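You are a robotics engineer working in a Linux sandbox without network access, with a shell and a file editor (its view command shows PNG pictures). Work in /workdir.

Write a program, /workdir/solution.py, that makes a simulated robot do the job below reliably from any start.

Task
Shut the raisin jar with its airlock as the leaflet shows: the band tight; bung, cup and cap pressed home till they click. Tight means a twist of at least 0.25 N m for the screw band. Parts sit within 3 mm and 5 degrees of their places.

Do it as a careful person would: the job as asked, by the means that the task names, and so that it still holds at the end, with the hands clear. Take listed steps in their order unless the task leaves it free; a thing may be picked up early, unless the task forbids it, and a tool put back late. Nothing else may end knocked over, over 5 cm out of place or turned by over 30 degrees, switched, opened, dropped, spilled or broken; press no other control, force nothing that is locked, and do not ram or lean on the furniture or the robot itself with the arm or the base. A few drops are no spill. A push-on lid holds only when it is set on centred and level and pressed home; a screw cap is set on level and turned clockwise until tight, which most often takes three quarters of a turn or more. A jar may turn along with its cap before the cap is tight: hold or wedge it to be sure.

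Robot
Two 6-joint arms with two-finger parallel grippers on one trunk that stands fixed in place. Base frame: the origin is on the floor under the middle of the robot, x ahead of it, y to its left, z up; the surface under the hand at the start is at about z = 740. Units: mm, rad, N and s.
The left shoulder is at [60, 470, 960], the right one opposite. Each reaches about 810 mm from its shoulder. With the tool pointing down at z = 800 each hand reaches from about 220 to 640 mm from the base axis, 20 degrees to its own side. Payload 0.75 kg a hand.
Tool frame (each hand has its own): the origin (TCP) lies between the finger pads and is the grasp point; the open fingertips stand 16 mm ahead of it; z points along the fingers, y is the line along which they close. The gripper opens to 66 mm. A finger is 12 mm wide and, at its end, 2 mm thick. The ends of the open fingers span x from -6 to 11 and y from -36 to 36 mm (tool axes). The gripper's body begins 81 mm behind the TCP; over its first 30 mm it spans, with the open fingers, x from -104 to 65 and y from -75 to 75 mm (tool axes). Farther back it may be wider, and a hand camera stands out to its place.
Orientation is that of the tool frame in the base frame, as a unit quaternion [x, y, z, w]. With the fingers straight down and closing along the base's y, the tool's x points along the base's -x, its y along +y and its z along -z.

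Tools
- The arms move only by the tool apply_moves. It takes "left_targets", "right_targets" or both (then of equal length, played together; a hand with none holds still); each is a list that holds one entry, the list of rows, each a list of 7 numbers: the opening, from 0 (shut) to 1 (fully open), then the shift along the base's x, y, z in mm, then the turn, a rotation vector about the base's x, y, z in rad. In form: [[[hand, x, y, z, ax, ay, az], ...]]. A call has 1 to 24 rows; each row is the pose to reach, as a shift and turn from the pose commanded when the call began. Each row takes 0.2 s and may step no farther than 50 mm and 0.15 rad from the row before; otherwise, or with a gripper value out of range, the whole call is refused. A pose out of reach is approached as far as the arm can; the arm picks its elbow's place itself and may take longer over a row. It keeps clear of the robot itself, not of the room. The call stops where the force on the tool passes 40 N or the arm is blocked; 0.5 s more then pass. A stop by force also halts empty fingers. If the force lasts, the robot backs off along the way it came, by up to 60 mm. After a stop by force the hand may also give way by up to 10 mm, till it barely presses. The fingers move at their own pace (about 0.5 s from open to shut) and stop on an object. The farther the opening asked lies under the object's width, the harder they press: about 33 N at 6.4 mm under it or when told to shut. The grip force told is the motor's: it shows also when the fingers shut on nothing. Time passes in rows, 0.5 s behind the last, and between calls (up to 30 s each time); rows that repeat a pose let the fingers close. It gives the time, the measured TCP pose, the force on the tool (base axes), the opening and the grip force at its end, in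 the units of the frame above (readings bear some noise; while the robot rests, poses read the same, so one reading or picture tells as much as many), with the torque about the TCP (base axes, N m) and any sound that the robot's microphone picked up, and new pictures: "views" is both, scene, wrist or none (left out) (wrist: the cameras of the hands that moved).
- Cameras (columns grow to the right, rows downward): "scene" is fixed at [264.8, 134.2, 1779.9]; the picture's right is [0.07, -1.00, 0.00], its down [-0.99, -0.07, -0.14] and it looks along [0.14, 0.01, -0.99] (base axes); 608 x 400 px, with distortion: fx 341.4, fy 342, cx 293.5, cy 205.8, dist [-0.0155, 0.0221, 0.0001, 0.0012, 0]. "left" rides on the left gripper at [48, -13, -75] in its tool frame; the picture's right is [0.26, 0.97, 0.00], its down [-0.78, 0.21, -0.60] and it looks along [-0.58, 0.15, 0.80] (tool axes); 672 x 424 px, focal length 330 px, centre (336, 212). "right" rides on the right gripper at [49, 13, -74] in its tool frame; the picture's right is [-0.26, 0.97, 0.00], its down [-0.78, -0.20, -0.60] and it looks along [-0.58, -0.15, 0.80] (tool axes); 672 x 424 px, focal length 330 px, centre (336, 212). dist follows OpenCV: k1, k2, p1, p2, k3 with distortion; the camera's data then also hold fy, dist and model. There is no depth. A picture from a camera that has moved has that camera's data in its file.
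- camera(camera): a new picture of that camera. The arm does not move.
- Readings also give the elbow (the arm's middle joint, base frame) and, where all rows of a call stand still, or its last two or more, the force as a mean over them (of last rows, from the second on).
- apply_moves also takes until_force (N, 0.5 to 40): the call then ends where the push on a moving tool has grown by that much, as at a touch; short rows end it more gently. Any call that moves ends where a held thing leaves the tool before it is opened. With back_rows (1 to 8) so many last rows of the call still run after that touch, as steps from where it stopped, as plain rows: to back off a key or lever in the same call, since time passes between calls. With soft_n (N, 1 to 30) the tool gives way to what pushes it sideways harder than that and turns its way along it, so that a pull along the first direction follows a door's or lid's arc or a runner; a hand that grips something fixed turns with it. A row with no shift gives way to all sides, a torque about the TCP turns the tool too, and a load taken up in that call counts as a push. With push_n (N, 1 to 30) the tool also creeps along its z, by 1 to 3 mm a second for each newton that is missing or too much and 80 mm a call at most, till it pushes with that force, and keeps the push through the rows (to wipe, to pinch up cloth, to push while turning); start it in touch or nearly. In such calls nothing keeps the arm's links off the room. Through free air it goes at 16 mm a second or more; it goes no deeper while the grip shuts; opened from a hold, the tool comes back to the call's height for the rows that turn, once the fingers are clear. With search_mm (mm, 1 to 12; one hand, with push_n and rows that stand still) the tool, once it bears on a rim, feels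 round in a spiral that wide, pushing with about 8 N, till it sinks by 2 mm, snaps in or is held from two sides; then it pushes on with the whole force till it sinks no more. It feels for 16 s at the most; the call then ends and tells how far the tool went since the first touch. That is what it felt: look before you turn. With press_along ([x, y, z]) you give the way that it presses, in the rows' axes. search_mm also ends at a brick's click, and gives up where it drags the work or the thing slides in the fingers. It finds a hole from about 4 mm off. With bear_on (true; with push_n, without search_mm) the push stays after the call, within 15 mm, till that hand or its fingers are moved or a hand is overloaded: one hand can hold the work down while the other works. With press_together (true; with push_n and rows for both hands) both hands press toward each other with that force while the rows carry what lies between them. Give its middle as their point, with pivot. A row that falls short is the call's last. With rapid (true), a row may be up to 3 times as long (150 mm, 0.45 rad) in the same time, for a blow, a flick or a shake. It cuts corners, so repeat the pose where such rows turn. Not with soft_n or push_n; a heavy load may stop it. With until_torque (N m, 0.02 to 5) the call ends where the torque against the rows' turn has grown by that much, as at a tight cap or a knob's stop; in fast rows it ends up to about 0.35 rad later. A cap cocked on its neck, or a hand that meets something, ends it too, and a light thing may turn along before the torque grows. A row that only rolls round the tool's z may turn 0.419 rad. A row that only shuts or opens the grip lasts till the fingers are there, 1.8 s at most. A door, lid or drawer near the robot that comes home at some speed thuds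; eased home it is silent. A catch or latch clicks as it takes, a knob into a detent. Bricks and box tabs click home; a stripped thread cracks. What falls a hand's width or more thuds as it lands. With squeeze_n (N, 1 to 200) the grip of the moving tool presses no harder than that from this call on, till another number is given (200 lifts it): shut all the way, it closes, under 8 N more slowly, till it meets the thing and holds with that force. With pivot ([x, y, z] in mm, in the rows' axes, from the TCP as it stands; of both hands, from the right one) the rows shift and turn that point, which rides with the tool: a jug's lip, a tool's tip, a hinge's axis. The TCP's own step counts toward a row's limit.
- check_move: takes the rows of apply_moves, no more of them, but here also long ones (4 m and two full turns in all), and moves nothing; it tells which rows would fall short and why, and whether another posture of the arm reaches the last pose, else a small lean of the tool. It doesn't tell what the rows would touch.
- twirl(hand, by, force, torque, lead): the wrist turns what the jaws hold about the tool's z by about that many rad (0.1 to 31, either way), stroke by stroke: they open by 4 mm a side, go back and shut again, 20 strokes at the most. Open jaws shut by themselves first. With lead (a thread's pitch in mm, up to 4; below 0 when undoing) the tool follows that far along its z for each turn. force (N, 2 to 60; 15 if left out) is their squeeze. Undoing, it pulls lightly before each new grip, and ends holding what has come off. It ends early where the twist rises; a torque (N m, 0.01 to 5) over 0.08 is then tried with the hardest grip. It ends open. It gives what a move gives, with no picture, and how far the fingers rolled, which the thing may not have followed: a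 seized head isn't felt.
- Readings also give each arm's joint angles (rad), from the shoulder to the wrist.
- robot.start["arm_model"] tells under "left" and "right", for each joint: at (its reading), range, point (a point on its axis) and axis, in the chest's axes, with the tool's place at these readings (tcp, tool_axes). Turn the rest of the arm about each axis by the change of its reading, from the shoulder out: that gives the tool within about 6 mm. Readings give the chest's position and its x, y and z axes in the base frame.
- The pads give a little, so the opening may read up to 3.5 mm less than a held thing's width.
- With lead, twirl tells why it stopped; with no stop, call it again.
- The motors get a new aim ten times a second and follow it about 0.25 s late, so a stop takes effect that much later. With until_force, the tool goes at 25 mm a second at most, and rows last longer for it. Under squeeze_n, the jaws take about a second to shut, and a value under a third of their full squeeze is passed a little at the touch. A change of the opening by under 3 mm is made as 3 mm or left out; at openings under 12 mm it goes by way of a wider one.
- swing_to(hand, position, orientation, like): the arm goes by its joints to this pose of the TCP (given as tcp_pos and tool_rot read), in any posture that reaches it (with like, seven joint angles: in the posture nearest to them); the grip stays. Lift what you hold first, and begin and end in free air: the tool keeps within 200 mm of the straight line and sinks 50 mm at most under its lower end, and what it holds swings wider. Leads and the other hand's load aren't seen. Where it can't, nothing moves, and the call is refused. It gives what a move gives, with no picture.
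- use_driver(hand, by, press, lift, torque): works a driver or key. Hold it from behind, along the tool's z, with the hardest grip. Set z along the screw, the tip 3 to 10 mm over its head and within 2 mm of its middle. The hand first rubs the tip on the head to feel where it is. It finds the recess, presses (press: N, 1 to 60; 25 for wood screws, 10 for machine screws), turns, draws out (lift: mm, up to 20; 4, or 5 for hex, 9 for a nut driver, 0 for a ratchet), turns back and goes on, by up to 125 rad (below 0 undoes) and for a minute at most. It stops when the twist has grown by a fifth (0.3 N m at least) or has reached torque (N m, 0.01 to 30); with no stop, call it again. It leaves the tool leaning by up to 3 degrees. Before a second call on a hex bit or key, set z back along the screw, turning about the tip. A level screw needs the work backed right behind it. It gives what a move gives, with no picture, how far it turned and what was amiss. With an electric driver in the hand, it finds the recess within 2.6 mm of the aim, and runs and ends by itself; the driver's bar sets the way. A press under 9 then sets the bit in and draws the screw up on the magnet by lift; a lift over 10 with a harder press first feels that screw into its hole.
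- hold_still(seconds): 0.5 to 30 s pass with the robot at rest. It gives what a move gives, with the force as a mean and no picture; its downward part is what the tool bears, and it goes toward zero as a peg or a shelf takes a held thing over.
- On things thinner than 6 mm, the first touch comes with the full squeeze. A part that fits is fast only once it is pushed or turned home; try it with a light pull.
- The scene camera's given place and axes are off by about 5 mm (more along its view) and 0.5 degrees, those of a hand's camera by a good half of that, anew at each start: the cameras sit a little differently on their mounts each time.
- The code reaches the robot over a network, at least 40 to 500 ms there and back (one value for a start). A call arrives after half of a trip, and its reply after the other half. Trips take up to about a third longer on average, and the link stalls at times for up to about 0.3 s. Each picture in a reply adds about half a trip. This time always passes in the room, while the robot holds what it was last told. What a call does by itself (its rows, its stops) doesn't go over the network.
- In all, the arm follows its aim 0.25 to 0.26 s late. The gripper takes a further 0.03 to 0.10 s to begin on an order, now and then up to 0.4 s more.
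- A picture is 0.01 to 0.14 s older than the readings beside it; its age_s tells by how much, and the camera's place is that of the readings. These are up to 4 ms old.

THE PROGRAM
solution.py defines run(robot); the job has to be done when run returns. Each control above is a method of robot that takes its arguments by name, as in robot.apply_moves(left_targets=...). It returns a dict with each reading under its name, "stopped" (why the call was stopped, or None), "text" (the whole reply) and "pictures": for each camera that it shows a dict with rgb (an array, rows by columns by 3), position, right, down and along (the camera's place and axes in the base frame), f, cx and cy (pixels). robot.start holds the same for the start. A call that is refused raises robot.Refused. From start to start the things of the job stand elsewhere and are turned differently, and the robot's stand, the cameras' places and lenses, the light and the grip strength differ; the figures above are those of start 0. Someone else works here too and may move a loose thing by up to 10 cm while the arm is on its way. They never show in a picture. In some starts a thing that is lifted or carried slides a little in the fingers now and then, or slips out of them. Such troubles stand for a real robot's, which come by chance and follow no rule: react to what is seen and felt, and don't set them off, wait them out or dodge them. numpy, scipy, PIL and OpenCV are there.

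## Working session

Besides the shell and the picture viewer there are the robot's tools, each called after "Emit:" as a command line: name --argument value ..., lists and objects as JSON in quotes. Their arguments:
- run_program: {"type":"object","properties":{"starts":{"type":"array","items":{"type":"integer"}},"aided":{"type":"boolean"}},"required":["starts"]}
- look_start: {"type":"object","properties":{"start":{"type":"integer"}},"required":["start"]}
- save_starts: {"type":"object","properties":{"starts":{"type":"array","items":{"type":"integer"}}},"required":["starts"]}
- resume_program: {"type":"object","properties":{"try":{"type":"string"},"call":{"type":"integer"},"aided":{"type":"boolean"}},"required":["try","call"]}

Start 0 reads:
time_s: 0.0
left_tcp_pos: [338.4, 246.1, 1080.2]
left_tool_rot: [0.001, 1.0, 0.006, -0.008]
left_force: [-0.4, 0.2, 0.4]
left_torque: [0.0, 0.02, -0.02]
left_gripper_width: 65.9
left_grip_force: 0.1
left_joint angles: [0.677, 0.009, 0.0, 1.496, 0.0, 1.658, 0.675]
left_elbow: [108.0, 431.0, 1260.0]
right_tcp_pos: [340.4, -91.9, 1023.3]
right_tool_rot: [-0.003, 1.0, -0.009, -0.007]
right_force: [-0.4, 0.2, 0.4]
right_torque: [-0.03, 0.04, 0.02]
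right_gripper_width: 65.9
right_grip_force: 0.1
right_joint angles: [0.934, 0.415, 0.0, 1.114, 0.0, 1.635, 0.927]
right_elbow: [164.9, -329.0, 1210.0]
chest position: [0.2, -0.0, 959.9]
chest axes: [[1.0, 0.0, 0.0], [0.0, 1.0, 0.0], [0.0, 0.0, 1.0]]
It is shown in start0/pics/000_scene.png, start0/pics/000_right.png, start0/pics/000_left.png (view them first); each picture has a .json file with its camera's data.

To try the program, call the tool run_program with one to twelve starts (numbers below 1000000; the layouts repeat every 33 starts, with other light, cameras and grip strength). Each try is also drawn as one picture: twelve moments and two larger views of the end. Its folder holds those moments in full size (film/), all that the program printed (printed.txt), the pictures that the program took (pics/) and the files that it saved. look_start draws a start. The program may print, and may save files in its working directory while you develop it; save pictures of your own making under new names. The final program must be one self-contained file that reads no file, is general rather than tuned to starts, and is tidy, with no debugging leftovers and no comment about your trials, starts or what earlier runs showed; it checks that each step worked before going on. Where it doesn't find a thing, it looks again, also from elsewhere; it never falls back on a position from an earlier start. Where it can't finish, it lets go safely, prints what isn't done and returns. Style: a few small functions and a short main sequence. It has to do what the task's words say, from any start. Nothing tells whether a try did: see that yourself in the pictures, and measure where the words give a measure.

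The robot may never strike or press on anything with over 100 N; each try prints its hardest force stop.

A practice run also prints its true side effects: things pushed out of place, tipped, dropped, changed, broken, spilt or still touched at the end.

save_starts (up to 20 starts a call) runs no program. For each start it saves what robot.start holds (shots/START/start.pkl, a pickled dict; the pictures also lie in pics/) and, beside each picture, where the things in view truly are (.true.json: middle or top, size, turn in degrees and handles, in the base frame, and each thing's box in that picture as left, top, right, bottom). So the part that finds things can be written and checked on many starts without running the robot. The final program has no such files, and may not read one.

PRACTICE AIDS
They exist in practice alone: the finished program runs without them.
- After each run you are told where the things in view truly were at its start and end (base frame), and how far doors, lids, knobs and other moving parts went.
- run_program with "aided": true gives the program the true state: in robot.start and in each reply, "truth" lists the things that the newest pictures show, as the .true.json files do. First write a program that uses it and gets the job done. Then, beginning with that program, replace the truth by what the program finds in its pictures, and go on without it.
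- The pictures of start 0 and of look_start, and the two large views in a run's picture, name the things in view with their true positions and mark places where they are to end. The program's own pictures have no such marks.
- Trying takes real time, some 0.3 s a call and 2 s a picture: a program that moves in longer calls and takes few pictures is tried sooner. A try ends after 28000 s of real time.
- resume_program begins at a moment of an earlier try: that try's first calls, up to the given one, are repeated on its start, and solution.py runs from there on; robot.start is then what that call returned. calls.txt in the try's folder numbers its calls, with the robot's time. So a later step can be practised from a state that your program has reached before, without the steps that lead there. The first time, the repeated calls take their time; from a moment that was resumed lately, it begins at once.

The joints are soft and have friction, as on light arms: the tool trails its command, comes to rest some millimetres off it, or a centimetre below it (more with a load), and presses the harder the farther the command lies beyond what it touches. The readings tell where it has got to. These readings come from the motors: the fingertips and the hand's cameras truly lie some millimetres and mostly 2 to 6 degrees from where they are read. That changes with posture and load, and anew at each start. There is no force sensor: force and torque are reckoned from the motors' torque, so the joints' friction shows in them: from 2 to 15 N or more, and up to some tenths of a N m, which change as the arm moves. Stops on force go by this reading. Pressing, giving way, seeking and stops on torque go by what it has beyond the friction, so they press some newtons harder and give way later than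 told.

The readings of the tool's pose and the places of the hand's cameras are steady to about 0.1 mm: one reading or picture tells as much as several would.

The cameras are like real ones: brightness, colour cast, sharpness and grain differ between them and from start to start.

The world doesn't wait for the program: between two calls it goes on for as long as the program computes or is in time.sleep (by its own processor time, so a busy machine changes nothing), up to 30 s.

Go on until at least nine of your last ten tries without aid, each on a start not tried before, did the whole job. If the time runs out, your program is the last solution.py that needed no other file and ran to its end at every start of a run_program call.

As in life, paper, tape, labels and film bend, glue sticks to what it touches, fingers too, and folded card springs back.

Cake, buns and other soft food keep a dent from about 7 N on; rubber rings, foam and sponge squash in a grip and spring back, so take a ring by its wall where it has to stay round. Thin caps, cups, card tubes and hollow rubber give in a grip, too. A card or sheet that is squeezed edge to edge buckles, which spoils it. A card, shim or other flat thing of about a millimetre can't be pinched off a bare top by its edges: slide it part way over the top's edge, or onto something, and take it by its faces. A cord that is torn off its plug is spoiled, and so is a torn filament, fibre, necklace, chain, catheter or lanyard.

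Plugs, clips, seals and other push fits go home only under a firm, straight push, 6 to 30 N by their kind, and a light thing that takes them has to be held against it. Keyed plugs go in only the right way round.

```bash
cd /workdir; ls -laR . | head -50; cat start0/pics/*.json; nproc; python3 -V
```

```text
.:
total 16
drwxr-xr-x  4 agent agent 4096 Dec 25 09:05 .
drwxr-xr-x 22 root  root  4096 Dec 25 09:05 ..
drwxr-xr-x  2 agent agent 4096 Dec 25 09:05 pics
drwxr-xr-x  3 agent agent 4096 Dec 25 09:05 start0

./pics:
total 8
drwxr-xr-x 2 agent agent 4096 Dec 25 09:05 .
drwxr-xr-x 4 agent agent 4096 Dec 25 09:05 ..

./start0:
total 12
drwxr-xr-x 3 agent agent 4096 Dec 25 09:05 .
drwxr-xr-x 4 agent agent 4096 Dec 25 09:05 ..
drwxr-xr-x 2 agent agent 4096 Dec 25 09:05 pics

./start0/pics:
total 1236
drwxr-xr-x 2 agent agent   4096 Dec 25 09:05 .
drwxr-xr-x 3 agent agent   4096 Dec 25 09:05 ..
-rw-r--r-- 1 agent agent    196 Jan  1  1970 000_left.json
-rw-r--r-- 1 agent agent 466140 Jan  1  1970 000_left.png
-rw-r--r-- 1 agent agent    196 Jan  1  1970 000_right.json
-rw-r--r-- 1 agent agent 386453 Jan  1  1970 000_right.png
-rw-r--r-- 1 agent agent    272 Jan  1  1970 000_scene.json
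-rw-r--r-- 1 agent agent 385122 Jan  1  1970 000_scene.png
{"position": [291.2, 232.8, 1155.1], "right": [-0.2538, 0.9672, 0.0156], "down": [0.7855, 0.1967, 0.5868], "along": [0.5645, 0.1612, -0.8096], "f": 329.6, "cx": 336.0, "cy": 212.0, "age_s": 0.035}{"position": [291.8, -77.3, 1098.4], "right": [0.251, 0.9678, -0.022], "down": [0.7851, -0.1902, 0.5895], "along": [0.5662, -0.1652, -0.8075], "f": 329.6, "cx": 336.0, "cy": 212.0, "age_s": 0.021}{"position": [264.8, 134.2, 1779.9], "right": [0.0719, -0.9974, 0.0], "down": [-0.987, -0.0711, -0.1443], "along": [0.144, 0.0104, -0.9895], "f": 341.4, "cx": 293.5, "cy": 205.8, "fy": 342.0, "dist": [-0.0155, 0.0221, 0.0001, 0.0012, 0], "model": "radial", "age_s": 0.016}2
Python 3.13.15
```

View /workdir/start0/pics/000_scene.png

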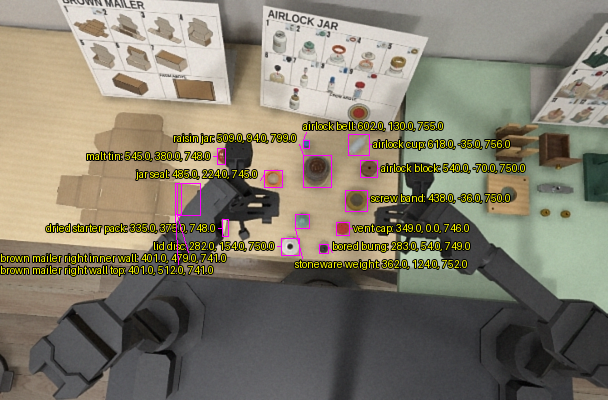

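View /workdir/start0/pics/000_right.png

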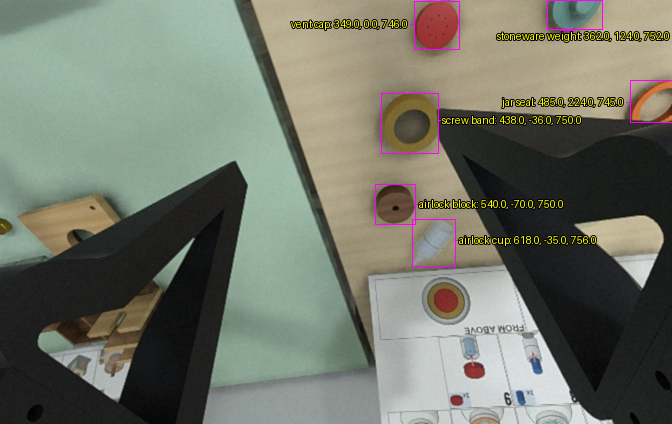

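View /workdir/start0/pics/000_left.png

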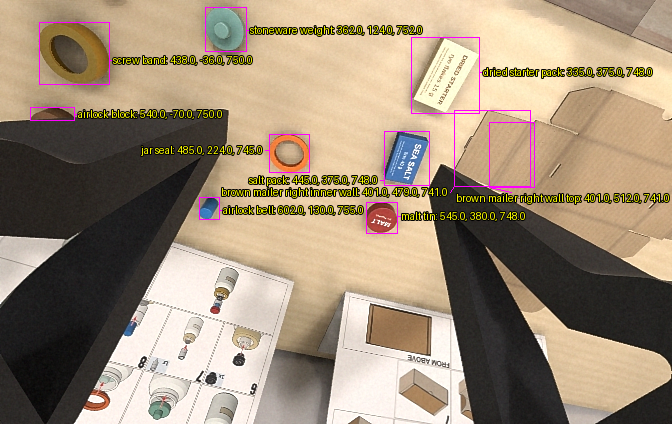

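Emit:
save_starts --starts '[0,1,2,3,4,5,6,7,8,9,10,11,12,13,14,15,16,17,18,19]'

```text
shots/0: start.pkl, pics/000_scene.true.json, pics/000_right.true.json, pics/000_left.true.json
shots/1: start.pkl, pics/000_scene.true.json, pics/000_right.true.json, pics/000_left.true.json
shots/2: start.pkl, pics/000_scene.true.json, pics/000_right.true.json, pics/000_left.true.json
shots/3: start.pkl, pics/000_scene.true.json, pics/000_right.true.json, pics/000_left.true.json
shots/4: start.pkl, pics/000_scene.true.json, pics/000_right.true.json, pics/000_left.true.json
shots/5: start.pkl, pics/000_scene.true.json, pics/000_right.true.json, pics/000_left.true.json
shots/6: start.pkl, pics/000_scene.true.json, pics/000_right.true.json, pics/000_left.true.json
shots/7: start.pkl, pics/000_scene.true.json, pics/000_right.true.json, pics/000_left.true.json
shots/8: start.pkl, pics/000_scene.true.json, pics/000_right.true.json, pics/000_left.true.json
shots/9: start.pkl, pics/000_scene.true.json, pics/000_right.true.json, pics/000_left.true.json
shots/10: start.pkl, pics/000_scene.true.json, pics/000_right.true.json, pics/000_left.true.json
shots/11: start.pkl, pics/000_scene.true.json, pics/000_right.true.json, pics/000_left.true.json
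shots/12: start.pkl, pics/000_scene.true.json, pics/000_right.true.json, pics/000_left.true.json
shots/13: start.pkl, pics/000_scene.true.json, pics/000_right.true.json, pics/000_left.true.json
shots/14: start.pkl, pics/000_scene.true.json, pics/000_right.true.json, pics/000_left.true.json
shots/15: start.pkl, pics/000_scene.true.json, pics/000_right.true.json, pics/000_left.true.json
shots/16: start.pkl, pics/000_scene.true.json, pics/000_right.true.json, pics/000_left.true.json
shots/17: start.pkl, pics/000_scene.true.json, pics/000_right.true.json, pics/000_left.true.json
shots/18: start.pkl, pics/000_scene.true.json, pics/000_right.true.json, pics/000_left.true.json
shots/19: start.pkl, pics/000_scene.true.json, pics/000_right.true.json, pics/000_left.true.json
```

Emit:
look_start --start 1

```text
time_s: 0.0
left_tcp_pos: [317.2, 157.6, 1056.6]
left_tool_rot: [0.001, 1.0, 0.008, -0.006]
left_force: [0.7, 0.0, -0.2]
left_torque: [-0.02, 0.06, -0.01]
left_gripper_width: 66.1
left_grip_force: 0.0
left_joint angles: [0.881, 0.168, 0.0, 1.368, 0.0, 1.625, 0.88]
left_elbow: [129.0, 386.1, 1245.9]
right_tcp_pos: [346.1, -64.2, 990.0]
right_tool_rot: [-0.004, 1.0, -0.01, -0.007]
right_force: [0.3, -0.5, -1.5]
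right_torque: [0.02, -0.07, 0.01]
right_gripper_width: 66.1
right_grip_force: 0.1
right_joint angles: [0.956, 0.524, 0.0, 1.051, 0.002, 1.593, 0.949]
right_elbow: [176.0, -305.0, 1190.0]
chest position: [-0.1, -0.0, 959.9]
chest axes: [[1.0, 0.0, 0.0], [0.0, 1.0, 0.0], [0.0, 0.0, 1.0]]
pictures: runs/002_start1/pics/000_scene.png, runs/002_start1/pics/000_right.png, runs/002_start1/pics/000_left.png
```

```bash
cd /workdir; ls shots/0 shots/0/pics; cat shots/0/pics/000_scene.true.json; echo; python3 -c "
import pickle
d=pickle.load(open('shots/0/start.pkl','rb'))
for k,v in d.items():
    if k=='pictures':
        for c,p in v.items(): print(c,{a:(b if a!='rgb' else b.shape) for a,b in p.items()})
    else: print(k,':',v)
"
```

```text
shots/0:
pics
start.pkl

shots/0/pics:
000_left.json
000_left.png
000_left.true.json
000_right.json
000_right.png
000_right.true.json
000_scene.json
000_scene.png
000_scene.true.json
{"time_s": 0.0, "things": [{"name": "raisin jar", "centre": [509.0, 94.0, 799.0], "size": [80.0, 80.0, 118.0], "yaw": 101.0, "tilt": 0, "foot_top_z": [740.0, 858.0], "box": [303, 155, 331, 187]}, {"name": "stoneware weight", "centre": [362.0, 124.0, 752.0], "size": [42.0, 42.0, 24.0], "yaw": -160.0, "tilt": 0, "foot_top_z": [740.0, 763.0], "box": [295, 214, 309, 228]}, {"name": "jar seal", "centre": [485.0, 224.0, 745.0], "size": [54.0, 54.0, 10.0], "yaw": 19.0, "tilt": 0, "foot_top_z": [740.0, 749.0], "box": [264, 170, 282, 187]}, {"name": "lid disc", "centre": [282.0, 154.0, 750.0], "size": [54.0, 54.0, 21.0], "yaw": -154.0, "tilt": 0, "foot_top_z": [740.0, 761.0], "box": [281, 238, 299, 255]}, {"name": "airlock bell", "centre": [602.0, 130.0, 755.0], "size": [20.0, 20.0, 30.0], "yaw": 21.0, "tilt": 0, "foot_top_z": [740.0, 770.0], "box": [303, 140, 309, 148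]}, {"name": "screw band", "centre": [438.0, -36.0, 750.0], "size": [62.0, 62.0, 21.0], "yaw": -87.0, "tilt": 0, "foot_top_z": [740.0, 761.0], "box": [345, 190, 367, 211]}, {"name": "bored bung", "centre": [283.0, 54.0, 749.0], "size": [26.0, 25.0, 19.0], "yaw": -125.0, "tilt": 0, "foot_top_z": [740.0, 759.0], "box": [319, 244, 328, 253]}, {"name": "airlock cup", "centre": [618.0, -35.0, 756.0], "size": [32.0, 32.0, 76.0], "yaw": -40.0, "tilt": 90, "foot_top_z": [740.0, 772.0], "box": [348, 134, 369, 155]}, {"name": "vent cap", "centre": [349.0, 0.0, 746.0], "size": [39.0, 39.0, 12.0], "yaw": 78.0, "tilt": 0, "foot_top_z": [740.0, 752.0], "box": [336, 222, 349, 235]}, {"name": "airlock block", "centre": [540.0, -70.0, 750.0], "size": [48.0, 48.0, 20.0], "yaw": -90.0, "tilt": 0, "foot_top_z": [740.0, 760.0], "box": [360, 160, 377, 177]}, {"name": "dried starter pack", "centre": [335.0, 375.0, 748.0], "size": [70.0, 45.0, 17.0], "yaw": -4.0, "tilt": 0, "foot_top_z": [740.0, 757.0], "box": [222, 219, 228, 236]}, {"name": "salt pack", "centre": [445.0, 375.0, 748.0], "size": [65.0, 40.0, 17.0], "yaw": 5.0, "tilt": 0, "foot_top_z": [740.0, 757.0]}, {"name": "malt tin", "centre": [545.0, 380.0, 748.0], "size": [46.0, 46.0, 17.0], "yaw": -90.0, "tilt": 0, "foot_top_z": [740.0, 757.0], "box": [217, 148, 225, 164]}, {"name": "brown mailer right inner wall", "centre": [401.0, 479.0, 741.0], "handles": [[401.0, 457.0, 741.0]], "moves": "turns", "axis": [-1.0, 0.0, 0.0], "pivot": [401.0, 509.0, 741.0], "now": -0.0, "shut_open": [90.0, 0.0], "box": [177, 183, 200, 215]}, {"name": "brown mailer right wall top", "centre": [401.0, 512.0, 741.0], "moves": "turns", "axis": [-1.0, 0.0, 0.0], "pivot": [401.0, 516.0, 741.0], "now": -0.0, "shut_open": [90.0, 0.0], "box": [175, 183, 181, 214]}]}
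stopped : None
text : time_s: 0.0
left_tcp_pos: [338.4, 246.1, 1080.2]
left_tool_rot: [0.001, 1.0, 0.006, -0.008]
left_force: [-0.4, 0.2, 0.4]
left_torque: [0.0, 0.02, -0.02]
left_gripper_width: 65.9
left_grip_force: 0.1
left_joint angles: [0.677, 0.009, 0.0, 1.496, 0.0, 1.658, 0.675]
left_elbow: [108.0, 431.0, 1260.0]
right_tcp_pos: [340.4, -91.9, 1023.3]
right_tool_rot: [-0.003, 1.0, -0.009, -0.007]
right_force: [-0.4, 0.2, 0.4]
right_torque: [-0.03, 0.04, 0.02]
right_gripper_width: 65.9
right_grip_force: 0.1
right_joint angles: [0.934, 0.415, 0.0, 1.114, 0.0, 1.635, 0.927]
right_elbow: [164.9, -329.0, 1210.0]
chest position: [0.2, -0.0, 959.9]
chest axes: [[1.0, 0.0, 0.0], [0.0, 1.0, 0.0], [0.0, 0.0, 1.0]]
time_s : 0.0
left_tcp_pos : [338.4, 246.1, 1080.2]
left_tool_rot : [0.001, 1.0, 0.006, -0.008]
left_force : [-0.4, 0.2, 0.4]
left_torque : [0.0, 0.02, -0.02]
left_gripper_width : 65.9
left_grip_force : 0.1
left_joint angles : [0.677, 0.009, 0.0, 1.496, 0.0, 1.658, 0.675]
left_elbow : [108.0, 431.0, 1260.0]
right_tcp_pos : [340.4, -91.9, 1023.3]
right_tool_rot : [-0.003, 1.0, -0.009, -0.007]
right_force : [-0.4, 0.2, 0.4]
right_torque : [-0.03, 0.04, 0.02]
right_gripper_width : 65.9
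right_grip_force : 0.1
right_joint angles : [0.934, 0.415, 0.0, 1.114, 0.0, 1.635, 0.927]
right_elbow : [164.9, -329.0, 1210.0]
chest position : [0.2, -0.0, 959.9]
chest axes : [[1.0, 0.0, 0.0], [0.0, 1.0, 0.0], [0.0, 0.0, 1.0]]
scene {'position': array([ 264.8,  134.2, 1779.9]), 'right': array([ 0.0719, -0.9974,  0.    ]), 'down': array([-0.987 , -0.0711, -0.1443]), 'along': array([ 0.144 ,  0.0104, -0.9895]), 'f': 341.4, 'cx': 293.5, 'cy': 205.8, 'fy': 342.0, 'dist': array([-0.0155,  0.0221,  0.0001,  0.0012,  0.    ]), 'model': 'radial', 'age_s': 0.016, 'rgb': (400, 608, 3)}
right {'position': array([ 291.8,  -77.3, 1098.4]), 'right': array([ 0.251 ,  0.9678, -0.022 ]), 'down': array([ 0.7851, -0.1902,  0.5895]), 'along': array([ 0.5662, -0.1652, -0.8075]), 'f': 329.6, 'cx': 336.0, 'cy': 212.0, 'age_s': 0.021, 'rgb': (424, 672, 3)}
left {'position': array([ 291.2,  232.8, 1155.1]), 'right': array([-0.2538,  0.9672,  0.0156]), 'down': array([0.7855, 0.1967, 0.5868]), 'along': array([ 0.5645,  0.1612, -0.8096]), 'f': 329.6, 'cx': 336.0, 'cy': 212.0, 'age_s': 0.035, 'rgb': (424, 672, 3)}
arm_model : {'left': {'at': [0.67754, 0.00803, 0.0, 1.49522, -0.00017, 1.65859, 0.67492], 'range': [[-3.05433, 3.05433], [-1.81514, 1.22173], [0.0, 0.0], [0.03491, 3.10669], [-3.05433, 3.05433], [-1.8326, 2.19911], [-3.05433, 3.05433]], 'point': [[60.0, 470.0, -48.0], [60.0, 470.0, 0.0], [60.0, 470.0, 0.0], [108.3, 431.2, 299.5], [263.7, 306.1, 313.0], [341.5, 243.5, 319.8], [339.8, 244.8, 215.0]], 'axis': [[0.0, 0.0, -1.0], [0.6269, 0.7791, 0.0], [0.0, 0.0, 0.0], [0.6269, 0.7791, 0.0], [-0.7773, 0.6255, -0.0675], [0.6269, 0.7791, 0.0001], [0.0157, -0.0128, 0.9998]], 'slides': [False, False, False, False, False, False, False], 'tcp': [338.4, 246.1, 120.1], 'tool_axes': [[-0.9999, 0.0018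, 0.015], [0.002, 0.9999, 0.0127], [-0.0149, 0.0128, -0.9998]]}, 'right': {'at': [0.93305, 0.41556, 0.0, 1.11369, 0.00035, 1.63537, 0.92677], 'range': [[-3.05433, 3.05433], [-1.81514, 1.22173], [0.0, 0.0], [0.03491, 3.10669], [-3.05433, 3.05433], [-1.8326, 2.19911], [-3.05433, 3.05433]], 'point': [[60.0, -470.0, -48.1], [60.0, -470.0, 0.0], [60.0, -470.0, 0.0], [164.5, -328.9, 250.4], [283.5, -168.4, 258.7], [343.0, -88.1, 262.9], [341.5, -90.0, 158.2]], 'axis': [[0.0, 0.0, 1.0], [-0.8034, 0.5954, 0.0], [0.0, 0.0, 0.0], [-0.8034, 0.5954, 0.0], [0.5949, 0.8027, 0.0415], [-0.8034, 0.5954, 0.0003], [-0.014, -0.0183, -0.9997]], 'slides': [False, False, False, False, False, False, False], 'tcp': [340.3, -91.8, 63.2], 'tool_axes': [[-0.9999, -0.0054, 0.0133], [-0.0056, 0.9998, -0.0182], [-0.0132, -0.0183, -0.9997]]}}
```

```bash
cd /workdir; mkdir -p tmp; python3 -c "
from PIL import Image
im=Image.open('shots/0/pics/000_scene.png'); print(im.size)
im.crop((240,0,450,140)).resize((1260,840),Image.LANCZOS).save('tmp/a.png')
im.crop((200,110,420,270)).resize((1320,960),Image.LANCZOS).save('tmp/b.png')
"
```

```text
(608, 400)
```

View /workdir/tmp/a.png

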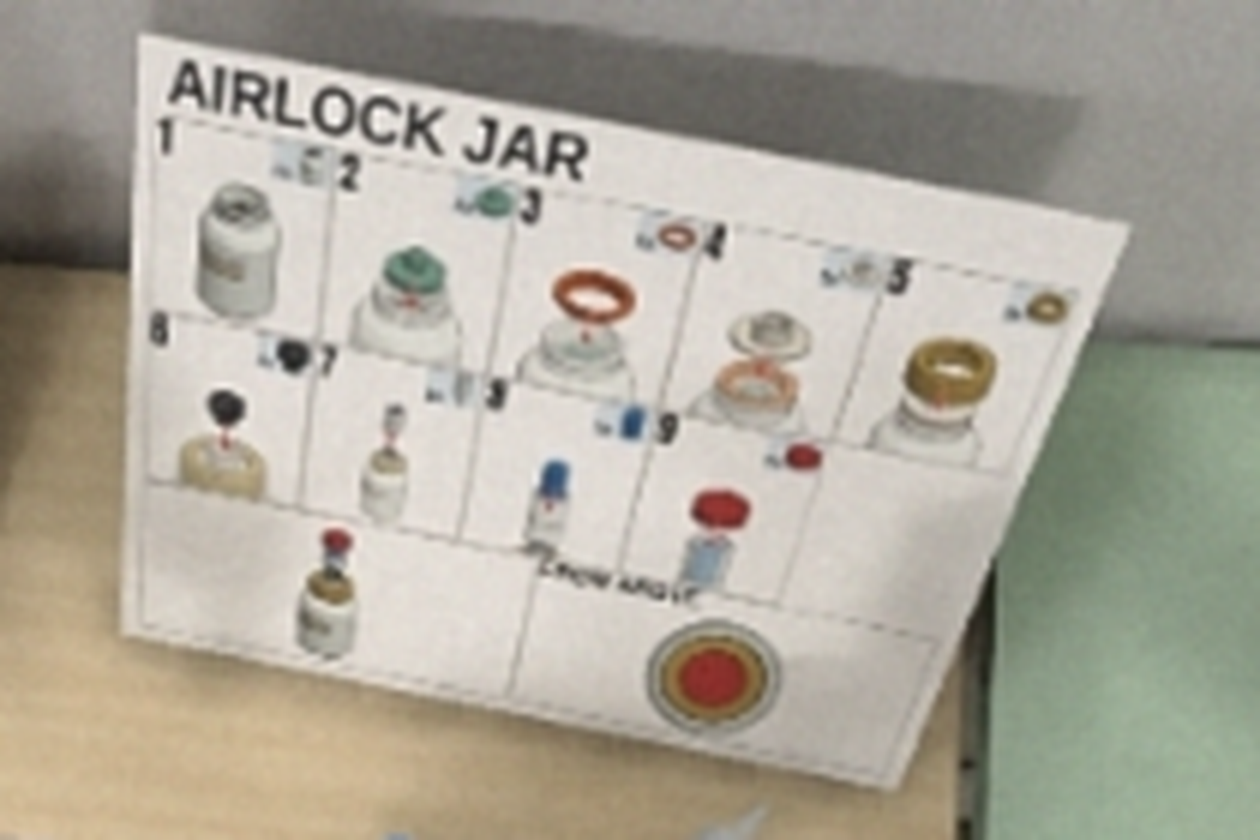

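View /workdir/tmp/b.png

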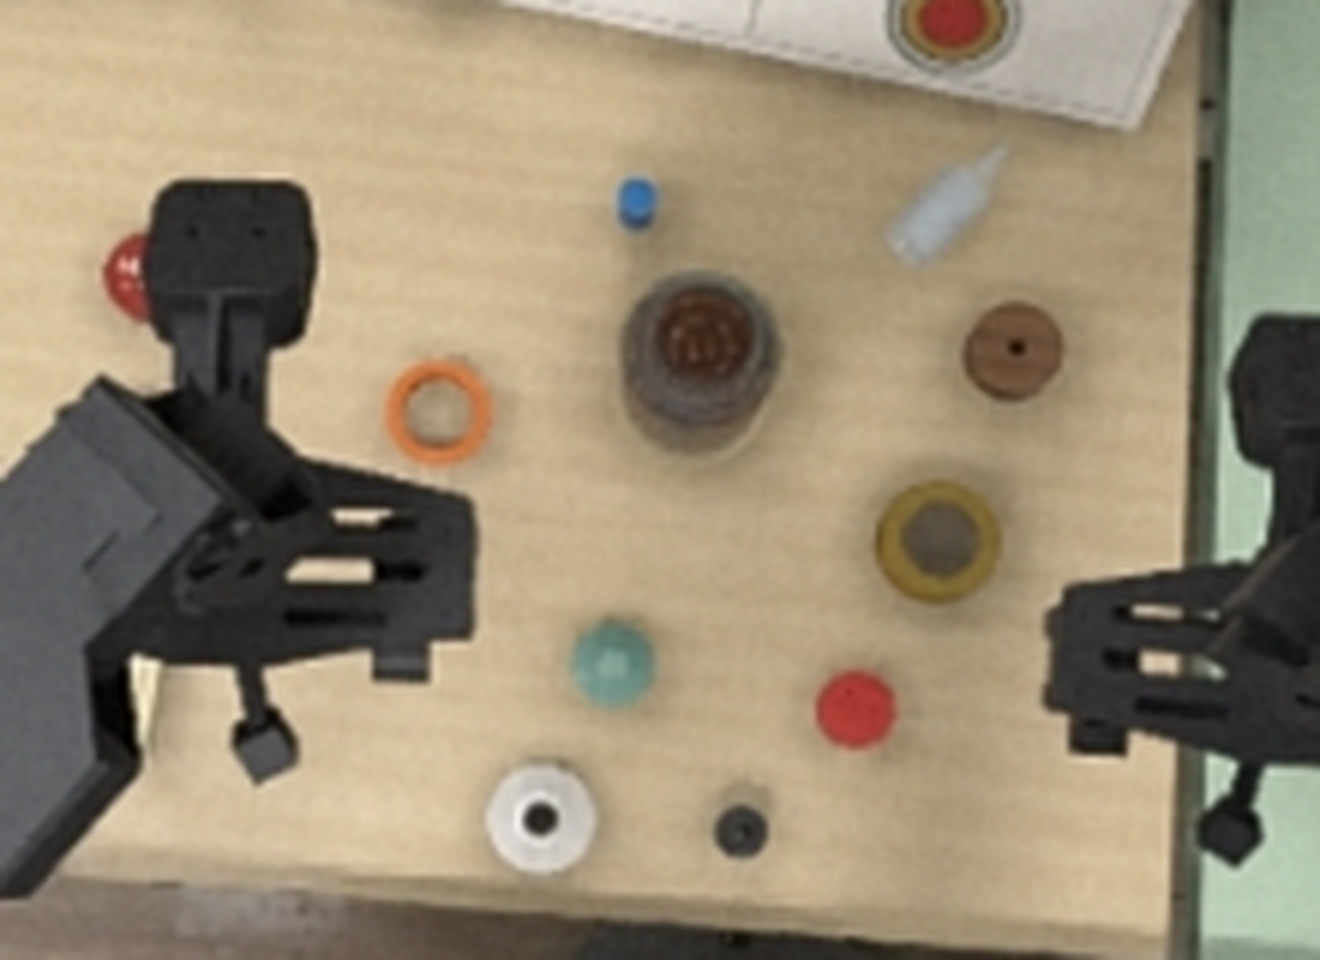

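Emit:
save_starts --starts '[20,21,22,23,24,25,26,27,28,29,30,31,32,33,34,35]'

```text
shots/20: start.pkl, pics/000_scene.true.json, pics/000_right.true.json, pics/000_left.true.json
shots/21: start.pkl, pics/000_scene.true.json, pics/000_right.true.json, pics/000_left.true.json
shots/22: start.pkl, pics/000_scene.true.json, pics/000_right.true.json, pics/000_left.true.json
shots/23: start.pkl, pics/000_scene.true.json, pics/000_right.true.json, pics/000_left.true.json
shots/24: start.pkl, pics/000_scene.true.json, pics/000_right.true.json, pics/000_left.true.json
shots/25: start.pkl, pics/000_scene.true.json, pics/000_right.true.json, pics/000_left.true.json
shots/26: start.pkl, pics/000_scene.true.json, pics/000_right.true.json, pics/000_left.true.json
shots/27: start.pkl, pics/000_scene.true.json, pics/000_right.true.json, pics/000_left.true.json
shots/28: start.pkl, pics/000_scene.true.json, pics/000_right.true.json, pics/000_left.true.json
shots/29: start.pkl, pics/000_scene.true.json, pics/000_right.true.json, pics/000_left.true.json
shots/30: start.pkl, pics/000_scene.true.json, pics/000_right.true.json, pics/000_left.true.json
shots/31: start.pkl, pics/000_scene.true.json, pics/000_right.true.json, pics/000_left.true.json
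shots/32: start.pkl, pics/000_scene.true.json, pics/000_right.true.json, pics/000_left.true.json
shots/33: start.pkl, pics/000_scene.true.json, pics/000_right.true.json, pics/000_left.true.json
shots/34: start.pkl, pics/000_scene.true.json, pics/000_right.true.json, pics/000_left.true.json
shots/35: start.pkl, pics/000_scene.true.json, pics/000_right.true.json, pics/000_left.true.json
```

```bash
cd /workdir; python3 -c "
import json,pickle
names=['raisin jar','stoneware weight','jar seal','lid disc','screw band','bored bung','airlock cup','airlock bell','vent cap','airlock block']
for s in range(36):
    t={x['name']:x for x in json.load(open(f'shots/{s}/pics/000_scene.true.json'))['things']}
    d=pickle.load(open(f'shots/{s}/start.pkl','rb'))
    print(s,' '.join(('%s(%d,%d)'%(n.split()[-1],*t[n]['centre'][:2]) if n in t else n+' MISSING') for n in names), 'cupyaw',t.get('airlock cup',{}).get('yaw'),t.get('airlock cup',{}).get('tilt'), 'z',t['raisin jar']['foot_top_z'] if 'raisin jar' in t else None)
print()
for s in range(36):
    t={x['name']:x for x in json.load(open(f'shots/{s}/pics/000_scene.true.json'))['things']}
    d=pickle.load(open(f'shots/{s}/start.pkl','rb'))
    print(s,d['left_tcp_pos'],d['right_tcp_pos'],d['pictures']['scene']['position'],d['pictures']['scene']['f'],d['pictures']['left']['f'],[t[n]['size'] for n in names if n in t][:3],[n for n in t if n not in names][:4])
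"
python3 -c "
from PIL import Image
for k in range(3):
    W=Image.new('RGB',(608*3,400*4))
    for i in range(12):
        W.paste(Image.open(f'shots/{k*12+i}/pics/000_scene.png'),(608*(i%3),400*(i//3)))
    W.save(f'tmp/sheet{k}.png')
"
```

```text
0 jar(509,94) weight(362,124) seal(485,224) disc(282,154) band(438,-36) bung(283,54) cup(618,-35) bell(602,130) cap(349,0) block(540,-70) cupyaw -40.0 90 z [740.0, 858.0]
1 jar(585,163) weight(478,309) seal(434,157) disc(505,49) band(309,139) bung(299,-39) cup(562,-126) bell(413,-129) cap(379,36) block(540,-70) cupyaw -179.0 90 z [740.0, 858.0]
2 jar(455,49) weight(375,202) seal(525,245) disc(617,178) band(404,-59) bung(566,101) cup(636,29) bell(371,-181) cap(503,-73) block(590,-120) cupyaw 159.0 90 z [740.0, 858.0]
3 jar(404,-46) weight(355,179) seal(431,90) disc(341,95) band(321,-152) bung(303,12) cup(501,-195) bell(318,-72) cap(552,19) block(490,-120) cupyaw -54.0 90 z [740.0, 858.0]
4 jar(566,27) weight(424,40) seal(413,-56) disc(353,129) band(308,-60) bung(296,47) cup(308,-139) bell(584,160) cap(469,-128) block(540,-70) cupyaw -5.0 90 z [740.0, 858.0]
5 jar(520,-1) weight(303,13) seal(416,-37) disc(607,128) band(364,-149) bung(289,-152) cup(621,-160) bell(358,-267) cap(478,106) block(540,-220) cupyaw 87.0 90 z [740.0, 858.0]
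6 jar(486,119) weight(404,302) seal(485,244) disc(601,131) band(423,-131) bung(414,200) cup(561,17) bell(341,-88) cap(340,58) block(590,-70) cupyaw -28.0 90 z [740.0, 858.0]
7 jar(474,148) weight(534,252) seal(611,64) disc(356,164) band(500,-85) bung(423,-82) cup(335,-7) bell(598,272) cap(351,-74) block(590,-120) cupyaw 169.0 90 z [740.0, 858.0]
8 jar(625,129) weight(606,13) seal(395,220) disc(513,160) band(511,-129) bung(412,-51) cup(524,22) bell(433,-180) cap(349,-138) block(590,-120) cupyaw 97.0 90 z [740.0, 858.0]
9 jar(436,-159) weight(495,-33) seal(300,8) disc(548,-103) band(337,-167) bung(555,-242) cup(487,58) bell(375,-334) cap(237,-89) block(490,-270) cupyaw -18.0 90 z [740.0, 858.0]
10 jar(395,-172) weight(288,-137) seal(479,-4) disc(297,12) band(344,-292) bung(423,-75) cup(461,-295) bell(529,111) cap(623,-83) block(540,-270) cupyaw -77.0 90 z [740.0, 858.0]
11 jar(503,31) weight(406,170) seal(549,134) disc(657,95) band(469,-118) bung(347,51) cup(346,-63) bell(508,233) cap(320,-160) block(590,-120) cupyaw -52.0 90 z [740.0, 858.0]
12 jar(424,-1) weight(320,12) seal(310,-72) disc(272,111) band(403,-275) bung(523,-100) cup(270,-173) bell(587,-122) cap(404,-182) block(490,-220) cupyaw -101.0 90 z [740.0, 858.0]
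13 jar(395,4) weight(290,19) seal(296,132) disc(515,130) band(406,-141) bung(314,204) cup(570,-3) bell(358,247) cap(213,34) block(490,-120) cupyaw 65.0 90 z [740.0, 858.0]
14 jar(402,22) weight(463,-77) seal(620,162) disc(277,34) band(330,-204) bung(354,205) cup(619,-157) bell(446,-153) cap(606,-42) block(540,-170) cupyaw 176.0 90 z [740.0, 858.0]
15 jar(538,-164) weight(438,7) seal(359,-265) disc(620,53) band(478,-318) bung(442,-145) cup(674,-59) bell(483,-75) cap(364,-84) airlock block MISSING cupyaw 85.0 90 z [740.0, 858.0]
16 jar(505,-5) weight(336,86) seal(244,112) disc(378,249) band(389,-58) bung(314,-205) cup(415,158) bell(518,-192) cap(254,-7) block(490,-120) cupyaw 2.0 90 z [740.0, 858.0]
17 jar(510,123) weight(522,-131) seal(344,-152) disc(450,-32) band(363,-72) bung(356,14) cup(338,-212) bell(457,-147) cap(368,116) airlock block MISSING cupyaw -14.0 90 z [740.0, 858.0]
18 jar(463,98) weight(338,90) seal(313,6) disc(575,12) band(431,-60) bung(287,-84) cup(560,-179) bell(335,-95) cap(341,181) block(540,-120) cupyaw -5.0 90 z [740.0, 858.0]
19 jar(430,-87) weight(444,-250) seal(396,42) disc(542,63) band(542,-259) bung(508,-168) cup(700,-145) bell(522,-1) cap(580,-65) airlock block MISSING cupyaw 23.0 90 z [740.0, 858.0]
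20 jar(372,38) weight(345,147) seal(362,-104) disc(524,90) band(461,-174) bung(461,212) cup(488,-73) bell(371,-189) cap(304,-179) block(540,-170) cupyaw -1.0 90 z [740.0, 858.0]
21 jar(494,-156) weight(396,-215) seal(249,-111) disc(530,79) band(334,-74) bung(324,-4) cup(327,-260) bell(445,-42) cap(254,-205) block(490,-270) cupyaw -109.0 90 z [740.0, 858.0]
22 jar(558,-95) weight(590,103) seal(402,-102) disc(500,-252) band(350,-248) bung(571,23) cup(381,23) bell(395,77) cap(593,-334) airlock block MISSING cupyaw -161.0 90 z [740.0, 858.0]
23 jar(553,-89) weight(378,-226) seal(506,38) disc(593,25) band(454,-329) bung(353,-10) cup(601,-225) bell(446,-227) cap(377,-313) block(590,-270) cupyaw 50.0 90 z [740.0, 858.0]
24 jar(515,9) weight(386,174) seal(291,80) disc(631,151) band(287,-30) bung(363,61) cup(430,-103) bell(390,14) cap(278,-193) block(540,-170) cupyaw 155.0 90 z [740.0, 858.0]
25 jar(431,-39) weight(561,138) seal(399,-195) disc(335,63) band(544,29) bung(412,91) cup(568,-52) bell(407,-117) cap(324,-168) block(540,-170) cupyaw -178.0 90 z [740.0, 858.0]
26 jar(513,140) weight(318,183) seal(370,4) disc(343,286) band(514,247) bung(274,-31) cup(633,25) bell(563,-12) cap(312,-108) block(540,-70) cupyaw -143.0 90 z [740.0, 858.0]
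27 jar(518,58) weight(346,-59) seal(397,145) disc(547,184) band(437,-130) bung(420,-33) cup(363,24) bell(276,72) cap(265,-131) block(540,-120) cupyaw 174.0 90 z [740.0, 858.0]
28 jar(466,-51) weight(320,147) seal(289,-30) disc(545,68) band(309,-162) bung(446,100) cup(358,18) bell(642,89) cap(413,-206) block(540,-170) cupyaw 92.0 90 z [740.0, 858.0]
29 jar(573,-29) weight(514,100) seal(378,48) disc(505,-200) band(386,-115) bung(348,160) cup(473,-46) bell(433,173) cap(407,-213) block(590,-170) cupyaw -104.0 90 z [740.0, 858.0]
30 jar(443,-42) weight(407,136) seal(522,82) disc(579,-19) band(454,-184) bung(344,137) cup(344,-200) bell(291,28) cap(316,-107) block(540,-170) cupyaw -14.0 90 z [740.0, 858.0]
31 jar(601,272) weight(542,47) seal(665,144) disc(435,190) band(426,-82) bung(540,126) cup(673,-64) bell(489,-121) cap(430,26) block(590,-70) cupyaw 135.0 90 z [740.0, 858.0]
32 jar(464,97) weight(555,62) seal(361,-11) disc(408,234) band(297,88) bung(309,-111) cup(536,297) bell(380,-118) cap(442,-106) block(540,-70) cupyaw -30.0 90 z [740.0, 858.0]
33 jar(509,94) weight(362,124) seal(485,224) disc(282,154) band(438,-36) bung(283,54) cup(618,-35) bell(602,130) cap(349,0) block(540,-70) cupyaw -40.0 90 z [740.0, 858.0]
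34 jar(585,163) weight(478,309) seal(434,158) disc(505,49) band(309,139) bung(299,-38) cup(563,-126) bell(413,-129) cap(379,36) block(540,-70) cupyaw -179.0 90 z [740.0, 858.0]
35 jar(455,49) weight(374,202) seal(525,245) disc(617,178) band(404,-58) bung(566,102) cup(636,29) bell(371,-181) cap(503,-73) block(590,-120) cupyaw 159.0 90 z [740.0, 858.0]

0 [338.4, 246.1, 1080.2] [340.4, -91.9, 1023.3] [ 264.8  134.2 1779.9] 341.4 329.6 [[80.0, 80.0, 118.0], [42.0, 42.0, 24.0], [54.0, 54.0, 10.0]] ['dried starter pack', 'salt pack', 'malt tin', 'brown mailer right inner wall']
1 [317.2, 157.6, 1056.6] [346.1, -64.2, 990.0] [ 219.3   37.4 1777.2] 386.4 329.6 [[80.0, 80.0, 118.0], [42.0, 42.0, 24.0], [54.0, 54.0, 10.0]] ['dried starter pack', 'salt pack', 'malt tin']
2 [312.0, 167.9, 1075.5] [324.9, -137.7, 991.9] [ 146.3  306.5 2064.6] 535.9 329.6 [[80.0, 80.0, 118.0], [42.0, 42.0, 24.0], [54.0, 54.0, 10.0]] ['dried starter pack', 'salt pack', 'brown mailer right inner wall']
3 [272.9, 96.7, 1055.8] [326.9, -133.1, 992.0] [  25.9 -231.5 2053.2] 535.9 329.6 [[80.0, 80.0, 118.0], [42.0, 42.0, 24.0], [54.0, 54.0, 10.0]] ['dried starter pack', 'salt pack', 'malt tin', 'leaflet']
4 [263.5, 121.5, 1066.6] [325.0, -138.1, 991.7] [ 218.   -19.4 1790.5] 404.3 329.6 [[80.0, 80.0, 118.0], [42.0, 42.0, 24.0], [54.0, 54.0, 10.0]] ['dried starter pack', 'salt pack']
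5 [271.2, 102.9, 1076.1] [306.7, -176.1, 1113.3] [ 172.3  -70.3 1761.7] 404.4 329.6 [[80.0, 80.0, 118.0], [42.0, 42.0, 24.0], [54.0, 54.0, 10.0]] ['dried starter pack', 'salt pack', 'brown mailer right inner wall', 'brown mailer right wall top']
6 [292.5, 200.0, 1110.2] [285.4, -40.3, 1064.5] [ 246.5  268.4 1764.1] 523.7 329.6 [[80.0, 80.0, 118.0], [42.0, 42.0, 24.0], [54.0, 54.0, 10.0]] ['dried starter pack', 'salt pack']
7 [295.5, 195.5, 1119.7] [335.1, -108.7, 990.9] [ 276.2   95.9 1759.8] 454.1 329.6 [[80.0, 80.0, 118.0], [42.0, 42.0, 24.0], [54.0, 54.0, 10.0]] ['dried starter pack', 'salt pack']
8 [378.7, 175.6, 991.7] [377.6, -177.2, 991.6] [ 255.3   94.2 1721. ] 360.0 329.6 [[80.0, 80.0, 118.0], [42.0, 42.0, 24.0], [54.0, 54.0, 10.0]] ['dried starter pack', 'salt pack', 'malt tin', 'brown mailer right inner wall']
9 [287.2, -25.5, 989.4] [432.2, -377.5, 1072.9] [ 155.9 -262.9 1718.6] 409.2 329.6 [[80.0, 80.0, 118.0], [42.0, 42.0, 24.0], [54.0, 54.0, 10.0]] ['dried starter pack', 'salt pack', 'malt tin', 'brown mailer right inner wall']
10 [334.6, 114.3, 1042.2] [368.2, -197.1, 1021.2] [ 274.9 -133.7 1728.7] 404.5 329.6 [[80.0, 80.0, 118.0], [42.0, 42.0, 24.0], [54.0, 54.0, 10.0]] ['dried starter pack', 'salt pack', 'brown mailer right inner wall', 'brown mailer right wall top']
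11 [299.5, 189.8, 1084.9] [333.8, -113.3, 991.1] [   9.6 -174.8 2063.4] 535.9 329.6 [[80.0, 80.0, 118.0], [42.0, 42.0, 24.0], [54.0, 54.0, 10.0]] ['dried starter pack', 'salt pack', 'brown mailer right inner wall']
12 [345.4, 75.3, 1031.6] [360.3, -211.6, 1061.0] [-111.7 -146.6 2012. ] 535.9 329.6 [[80.0, 80.0, 118.0], [42.0, 42.0, 24.0], [54.0, 54.0, 10.0]] ['salt pack', 'dried starter pack', 'malt tin', 'brown mailer right inner wall']
13 [357.9, 288.3, 1091.0] [285.3, -38.6, 1045.0] [ 212.   201.5 1742.4] 391.3 329.6 [[80.0, 80.0, 118.0], [42.0, 42.0, 24.0], [54.0, 54.0, 10.0]] ['salt pack', 'dried starter pack', 'malt tin', 'brown mailer right inner wall']
14 [305.0, 180.6, 1116.4] [277.6, -78.0, 1050.3] [ 130.1  139.5 1716.9] 377.9 329.6 [[80.0, 80.0, 118.0], [42.0, 42.0, 24.0], [54.0, 54.0, 10.0]] ['dried starter pack', 'salt pack', 'brown mailer right inner wall', 'malt tin']
15 [351.3, 23.4, 990.0] [336.4, -248.0, 1086.2] [ 106.5  -66.4 1709.8] 474.2 329.6 [[80.0, 80.0, 118.0], [42.0, 42.0, 24.0], [54.0, 54.0, 10.0]] ['dried starter pack', 'salt pack', 'brown mailer right inner wall', 'malt tin']
16 [283.1, 57.7, 1038.3] [317.5, -153.8, 1024.7] [ -51.1 -293.1 2023.6] 535.9 329.6 [[80.0, 80.0, 118.0], [42.0, 42.0, 24.0], [54.0, 54.0, 10.0]] ['dried starter pack', 'salt pack']
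17 [373.4, 187.3, 992.0] [272.9, -94.5, 1058.9] [ 238.8  179.1 1720.7] 535.9 329.6 [[80.0, 80.0, 118.0], [42.0, 42.0, 24.0], [54.0, 54.0, 10.0]] ['salt pack', 'dried starter pack', 'malt tin', 'brown mailer right inner wall']
18 [356.6, 218.4, 1053.4] [325.6, -135.0, 991.9] [ 113.9   72.3 1737.9] 429.7 329.6 [[80.0, 80.0, 118.0], [42.0, 42.0, 24.0], [54.0, 54.0, 10.0]] ['dried starter pack', 'salt pack', 'malt tin', 'brown mailer right inner wall']
19 [275.7, 89.6, 1057.6] [311.5, -167.6, 1105.3] [ 377.9    4.3 1770.2] 366.8 329.6 [[80.0, 80.0, 118.0], [42.0, 42.0, 24.0], [54.0, 54.0, 10.0]] ['dried starter pack', 'salt pack', 'brown mailer right inner wall', 'brown mailer right front ear']
20 [339.5, 97.9, 1036.3] [304.3, -179.2, 1062.9] [ 276.5   29.  1733.3] 439.3 329.6 [[80.0, 80.0, 118.0], [42.0, 42.0, 24.0], [54.0, 54.0, 10.0]] ['dried starter pack', 'salt pack', 'malt tin', 'brown mailer right inner wall']
21 [352.2, 6.2, 989.3] [287.3, -207.2, 1116.0] [ 199.5  -28.5 1752.5] 410.7 329.6 [[80.0, 80.0, 118.0], [42.0, 42.0, 24.0], [54.0, 54.0, 10.0]] ['salt pack', 'dried starter pack', 'malt tin', 'brown mailer right inner wall']
22 [281.8, 64.4, 1063.3] [295.4, -195.1, 1094.7] [ 273.5 -228.7 1734.7] 509.4 329.6 [[80.0, 80.0, 118.0], [42.0, 42.0, 24.0], [54.0, 54.0, 10.0]] ['dried starter pack', 'salt pack', 'brown mailer right inner wall', 'brown mailer right wall top']
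23 [287.5, 27.1, 1032.1] [382.3, -293.0, 1014.1] [ 221.9 -114.8 1778.3] 409.9 329.6 [[80.0, 80.0, 118.0], [42.0, 42.0, 24.0], [54.0, 54.0, 10.0]] ['dried starter pack', 'salt pack', 'brown mailer right inner wall', 'brown mailer right wall top']
24 [324.6, 139.8, 991.6] [329.1, -127.4, 1039.7] [  39.7    5.2 1724.1] 414.0 329.6 [[80.0, 80.0, 118.0], [42.0, 42.0, 24.0], [54.0, 54.0, 10.0]] ['dried starter pack', 'salt pack', 'brown mailer right inner wall', 'malt tin']
25 [343.0, 85.2, 1034.0] [358.2, -280.4, 1031.7] [  93.5 -361.  2034.6] 535.9 329.6 [[80.0, 80.0, 118.0], [42.0, 42.0, 24.0], [54.0, 54.0, 10.0]] ['dried starter pack', 'salt pack', 'malt tin', 'brown mailer right inner wall']
26 [379.5, 174.5, 991.3] [329.4, -126.4, 1048.7] [ 129.5  156.9 2120.9] 535.9 329.6 [[80.0, 80.0, 118.0], [42.0, 42.0, 24.0], [54.0, 54.0, 10.0]] ['dried starter pack', 'salt pack', 'malt tin', 'brown mailer right inner wall']
27 [306.6, 176.2, 1070.6] [340.8, -89.0, 990.0] [ 246.9  123.4 1785. ] 357.7 329.6 [[80.0, 80.0, 118.0], [42.0, 42.0, 24.0], [54.0, 54.0, 10.0]] ['dried starter pack', 'salt pack', 'brown mailer right inner wall', 'malt tin']
28 [332.2, 121.3, 1046.6] [326.2, -134.6, 992.1] [ 141.7 -204.  2102. ] 535.9 329.6 [[80.0, 80.0, 118.0], [42.0, 42.0, 24.0], [54.0, 54.0, 10.0]] ['dried starter pack', 'salt pack', 'malt tin', 'brown mailer right inner wall']
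29 [328.8, 129.2, 991.2] [373.0, -186.8, 1015.3] [ 341.6  196.6 1760.6] 395.3 329.6 [[80.0, 80.0, 118.0], [42.0, 42.0, 24.0], [54.0, 54.0, 10.0]] ['dried starter pack', 'salt pack', 'brown mailer right inner wall', 'malt tin']
30 [333.1, 116.1, 991.2] [332.3, -119.4, 991.8] [ 169.8 -182.  1741.5] 535.9 329.6 [[80.0, 80.0, 118.0], [42.0, 42.0, 24.0], [54.0, 54.0, 10.0]] ['dried starter pack', 'salt pack', 'malt tin', 'brown mailer right inner wall']
31 [294.2, 197.4, 1103.9] [348.3, -45.3, 989.9] [ 292.1  757.8 1329.4] 535.9 329.6 [[80.0, 80.0, 118.0], [42.0, 42.0, 24.0], [54.0, 54.0, 10.0]] ['dried starter pack', 'salt pack']
32 [326.9, 135.0, 1017.4] [326.5, -133.1, 1040.8] [ 126.2   81.9 1737.7] 455.6 329.6 [[80.0, 80.0, 118.0], [42.0, 42.0, 24.0], [54.0, 54.0, 10.0]] ['dried starter pack', 'salt pack', 'malt tin', 'brown mailer right inner wall']
33 [414.2, 308.0, 1013.1] [338.1, -100.5, 1032.5] [  71.8  243.8 2084.4] 535.9 329.6 [[80.0, 80.0, 118.0], [42.0, 42.0, 24.0], [54.0, 54.0, 10.0]] ['salt pack', 'dried starter pack', 'malt tin', 'brown mailer right inner wall']
34 [303.5, 183.5, 1118.4] [272.3, -97.9, 1053.1] [ 249.7  125.5 1783.5] 476.3 329.6 [[80.0, 80.0, 118.0], [42.0, 42.0, 24.0], [54.0, 54.0, 10.0]] ['dried starter pack', 'salt pack']
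35 [326.7, 135.3, 992.0] [330.2, -125.2, 1050.9] [ 304.9  246.2 1745.6] 495.7 329.6 [[80.0, 80.0, 118.0], [42.0, 42.0, 24.0], [54.0, 54.0, 10.0]] ['dried starter pack', 'salt pack', 'brown mailer right inner wall', 'malt tin']
```

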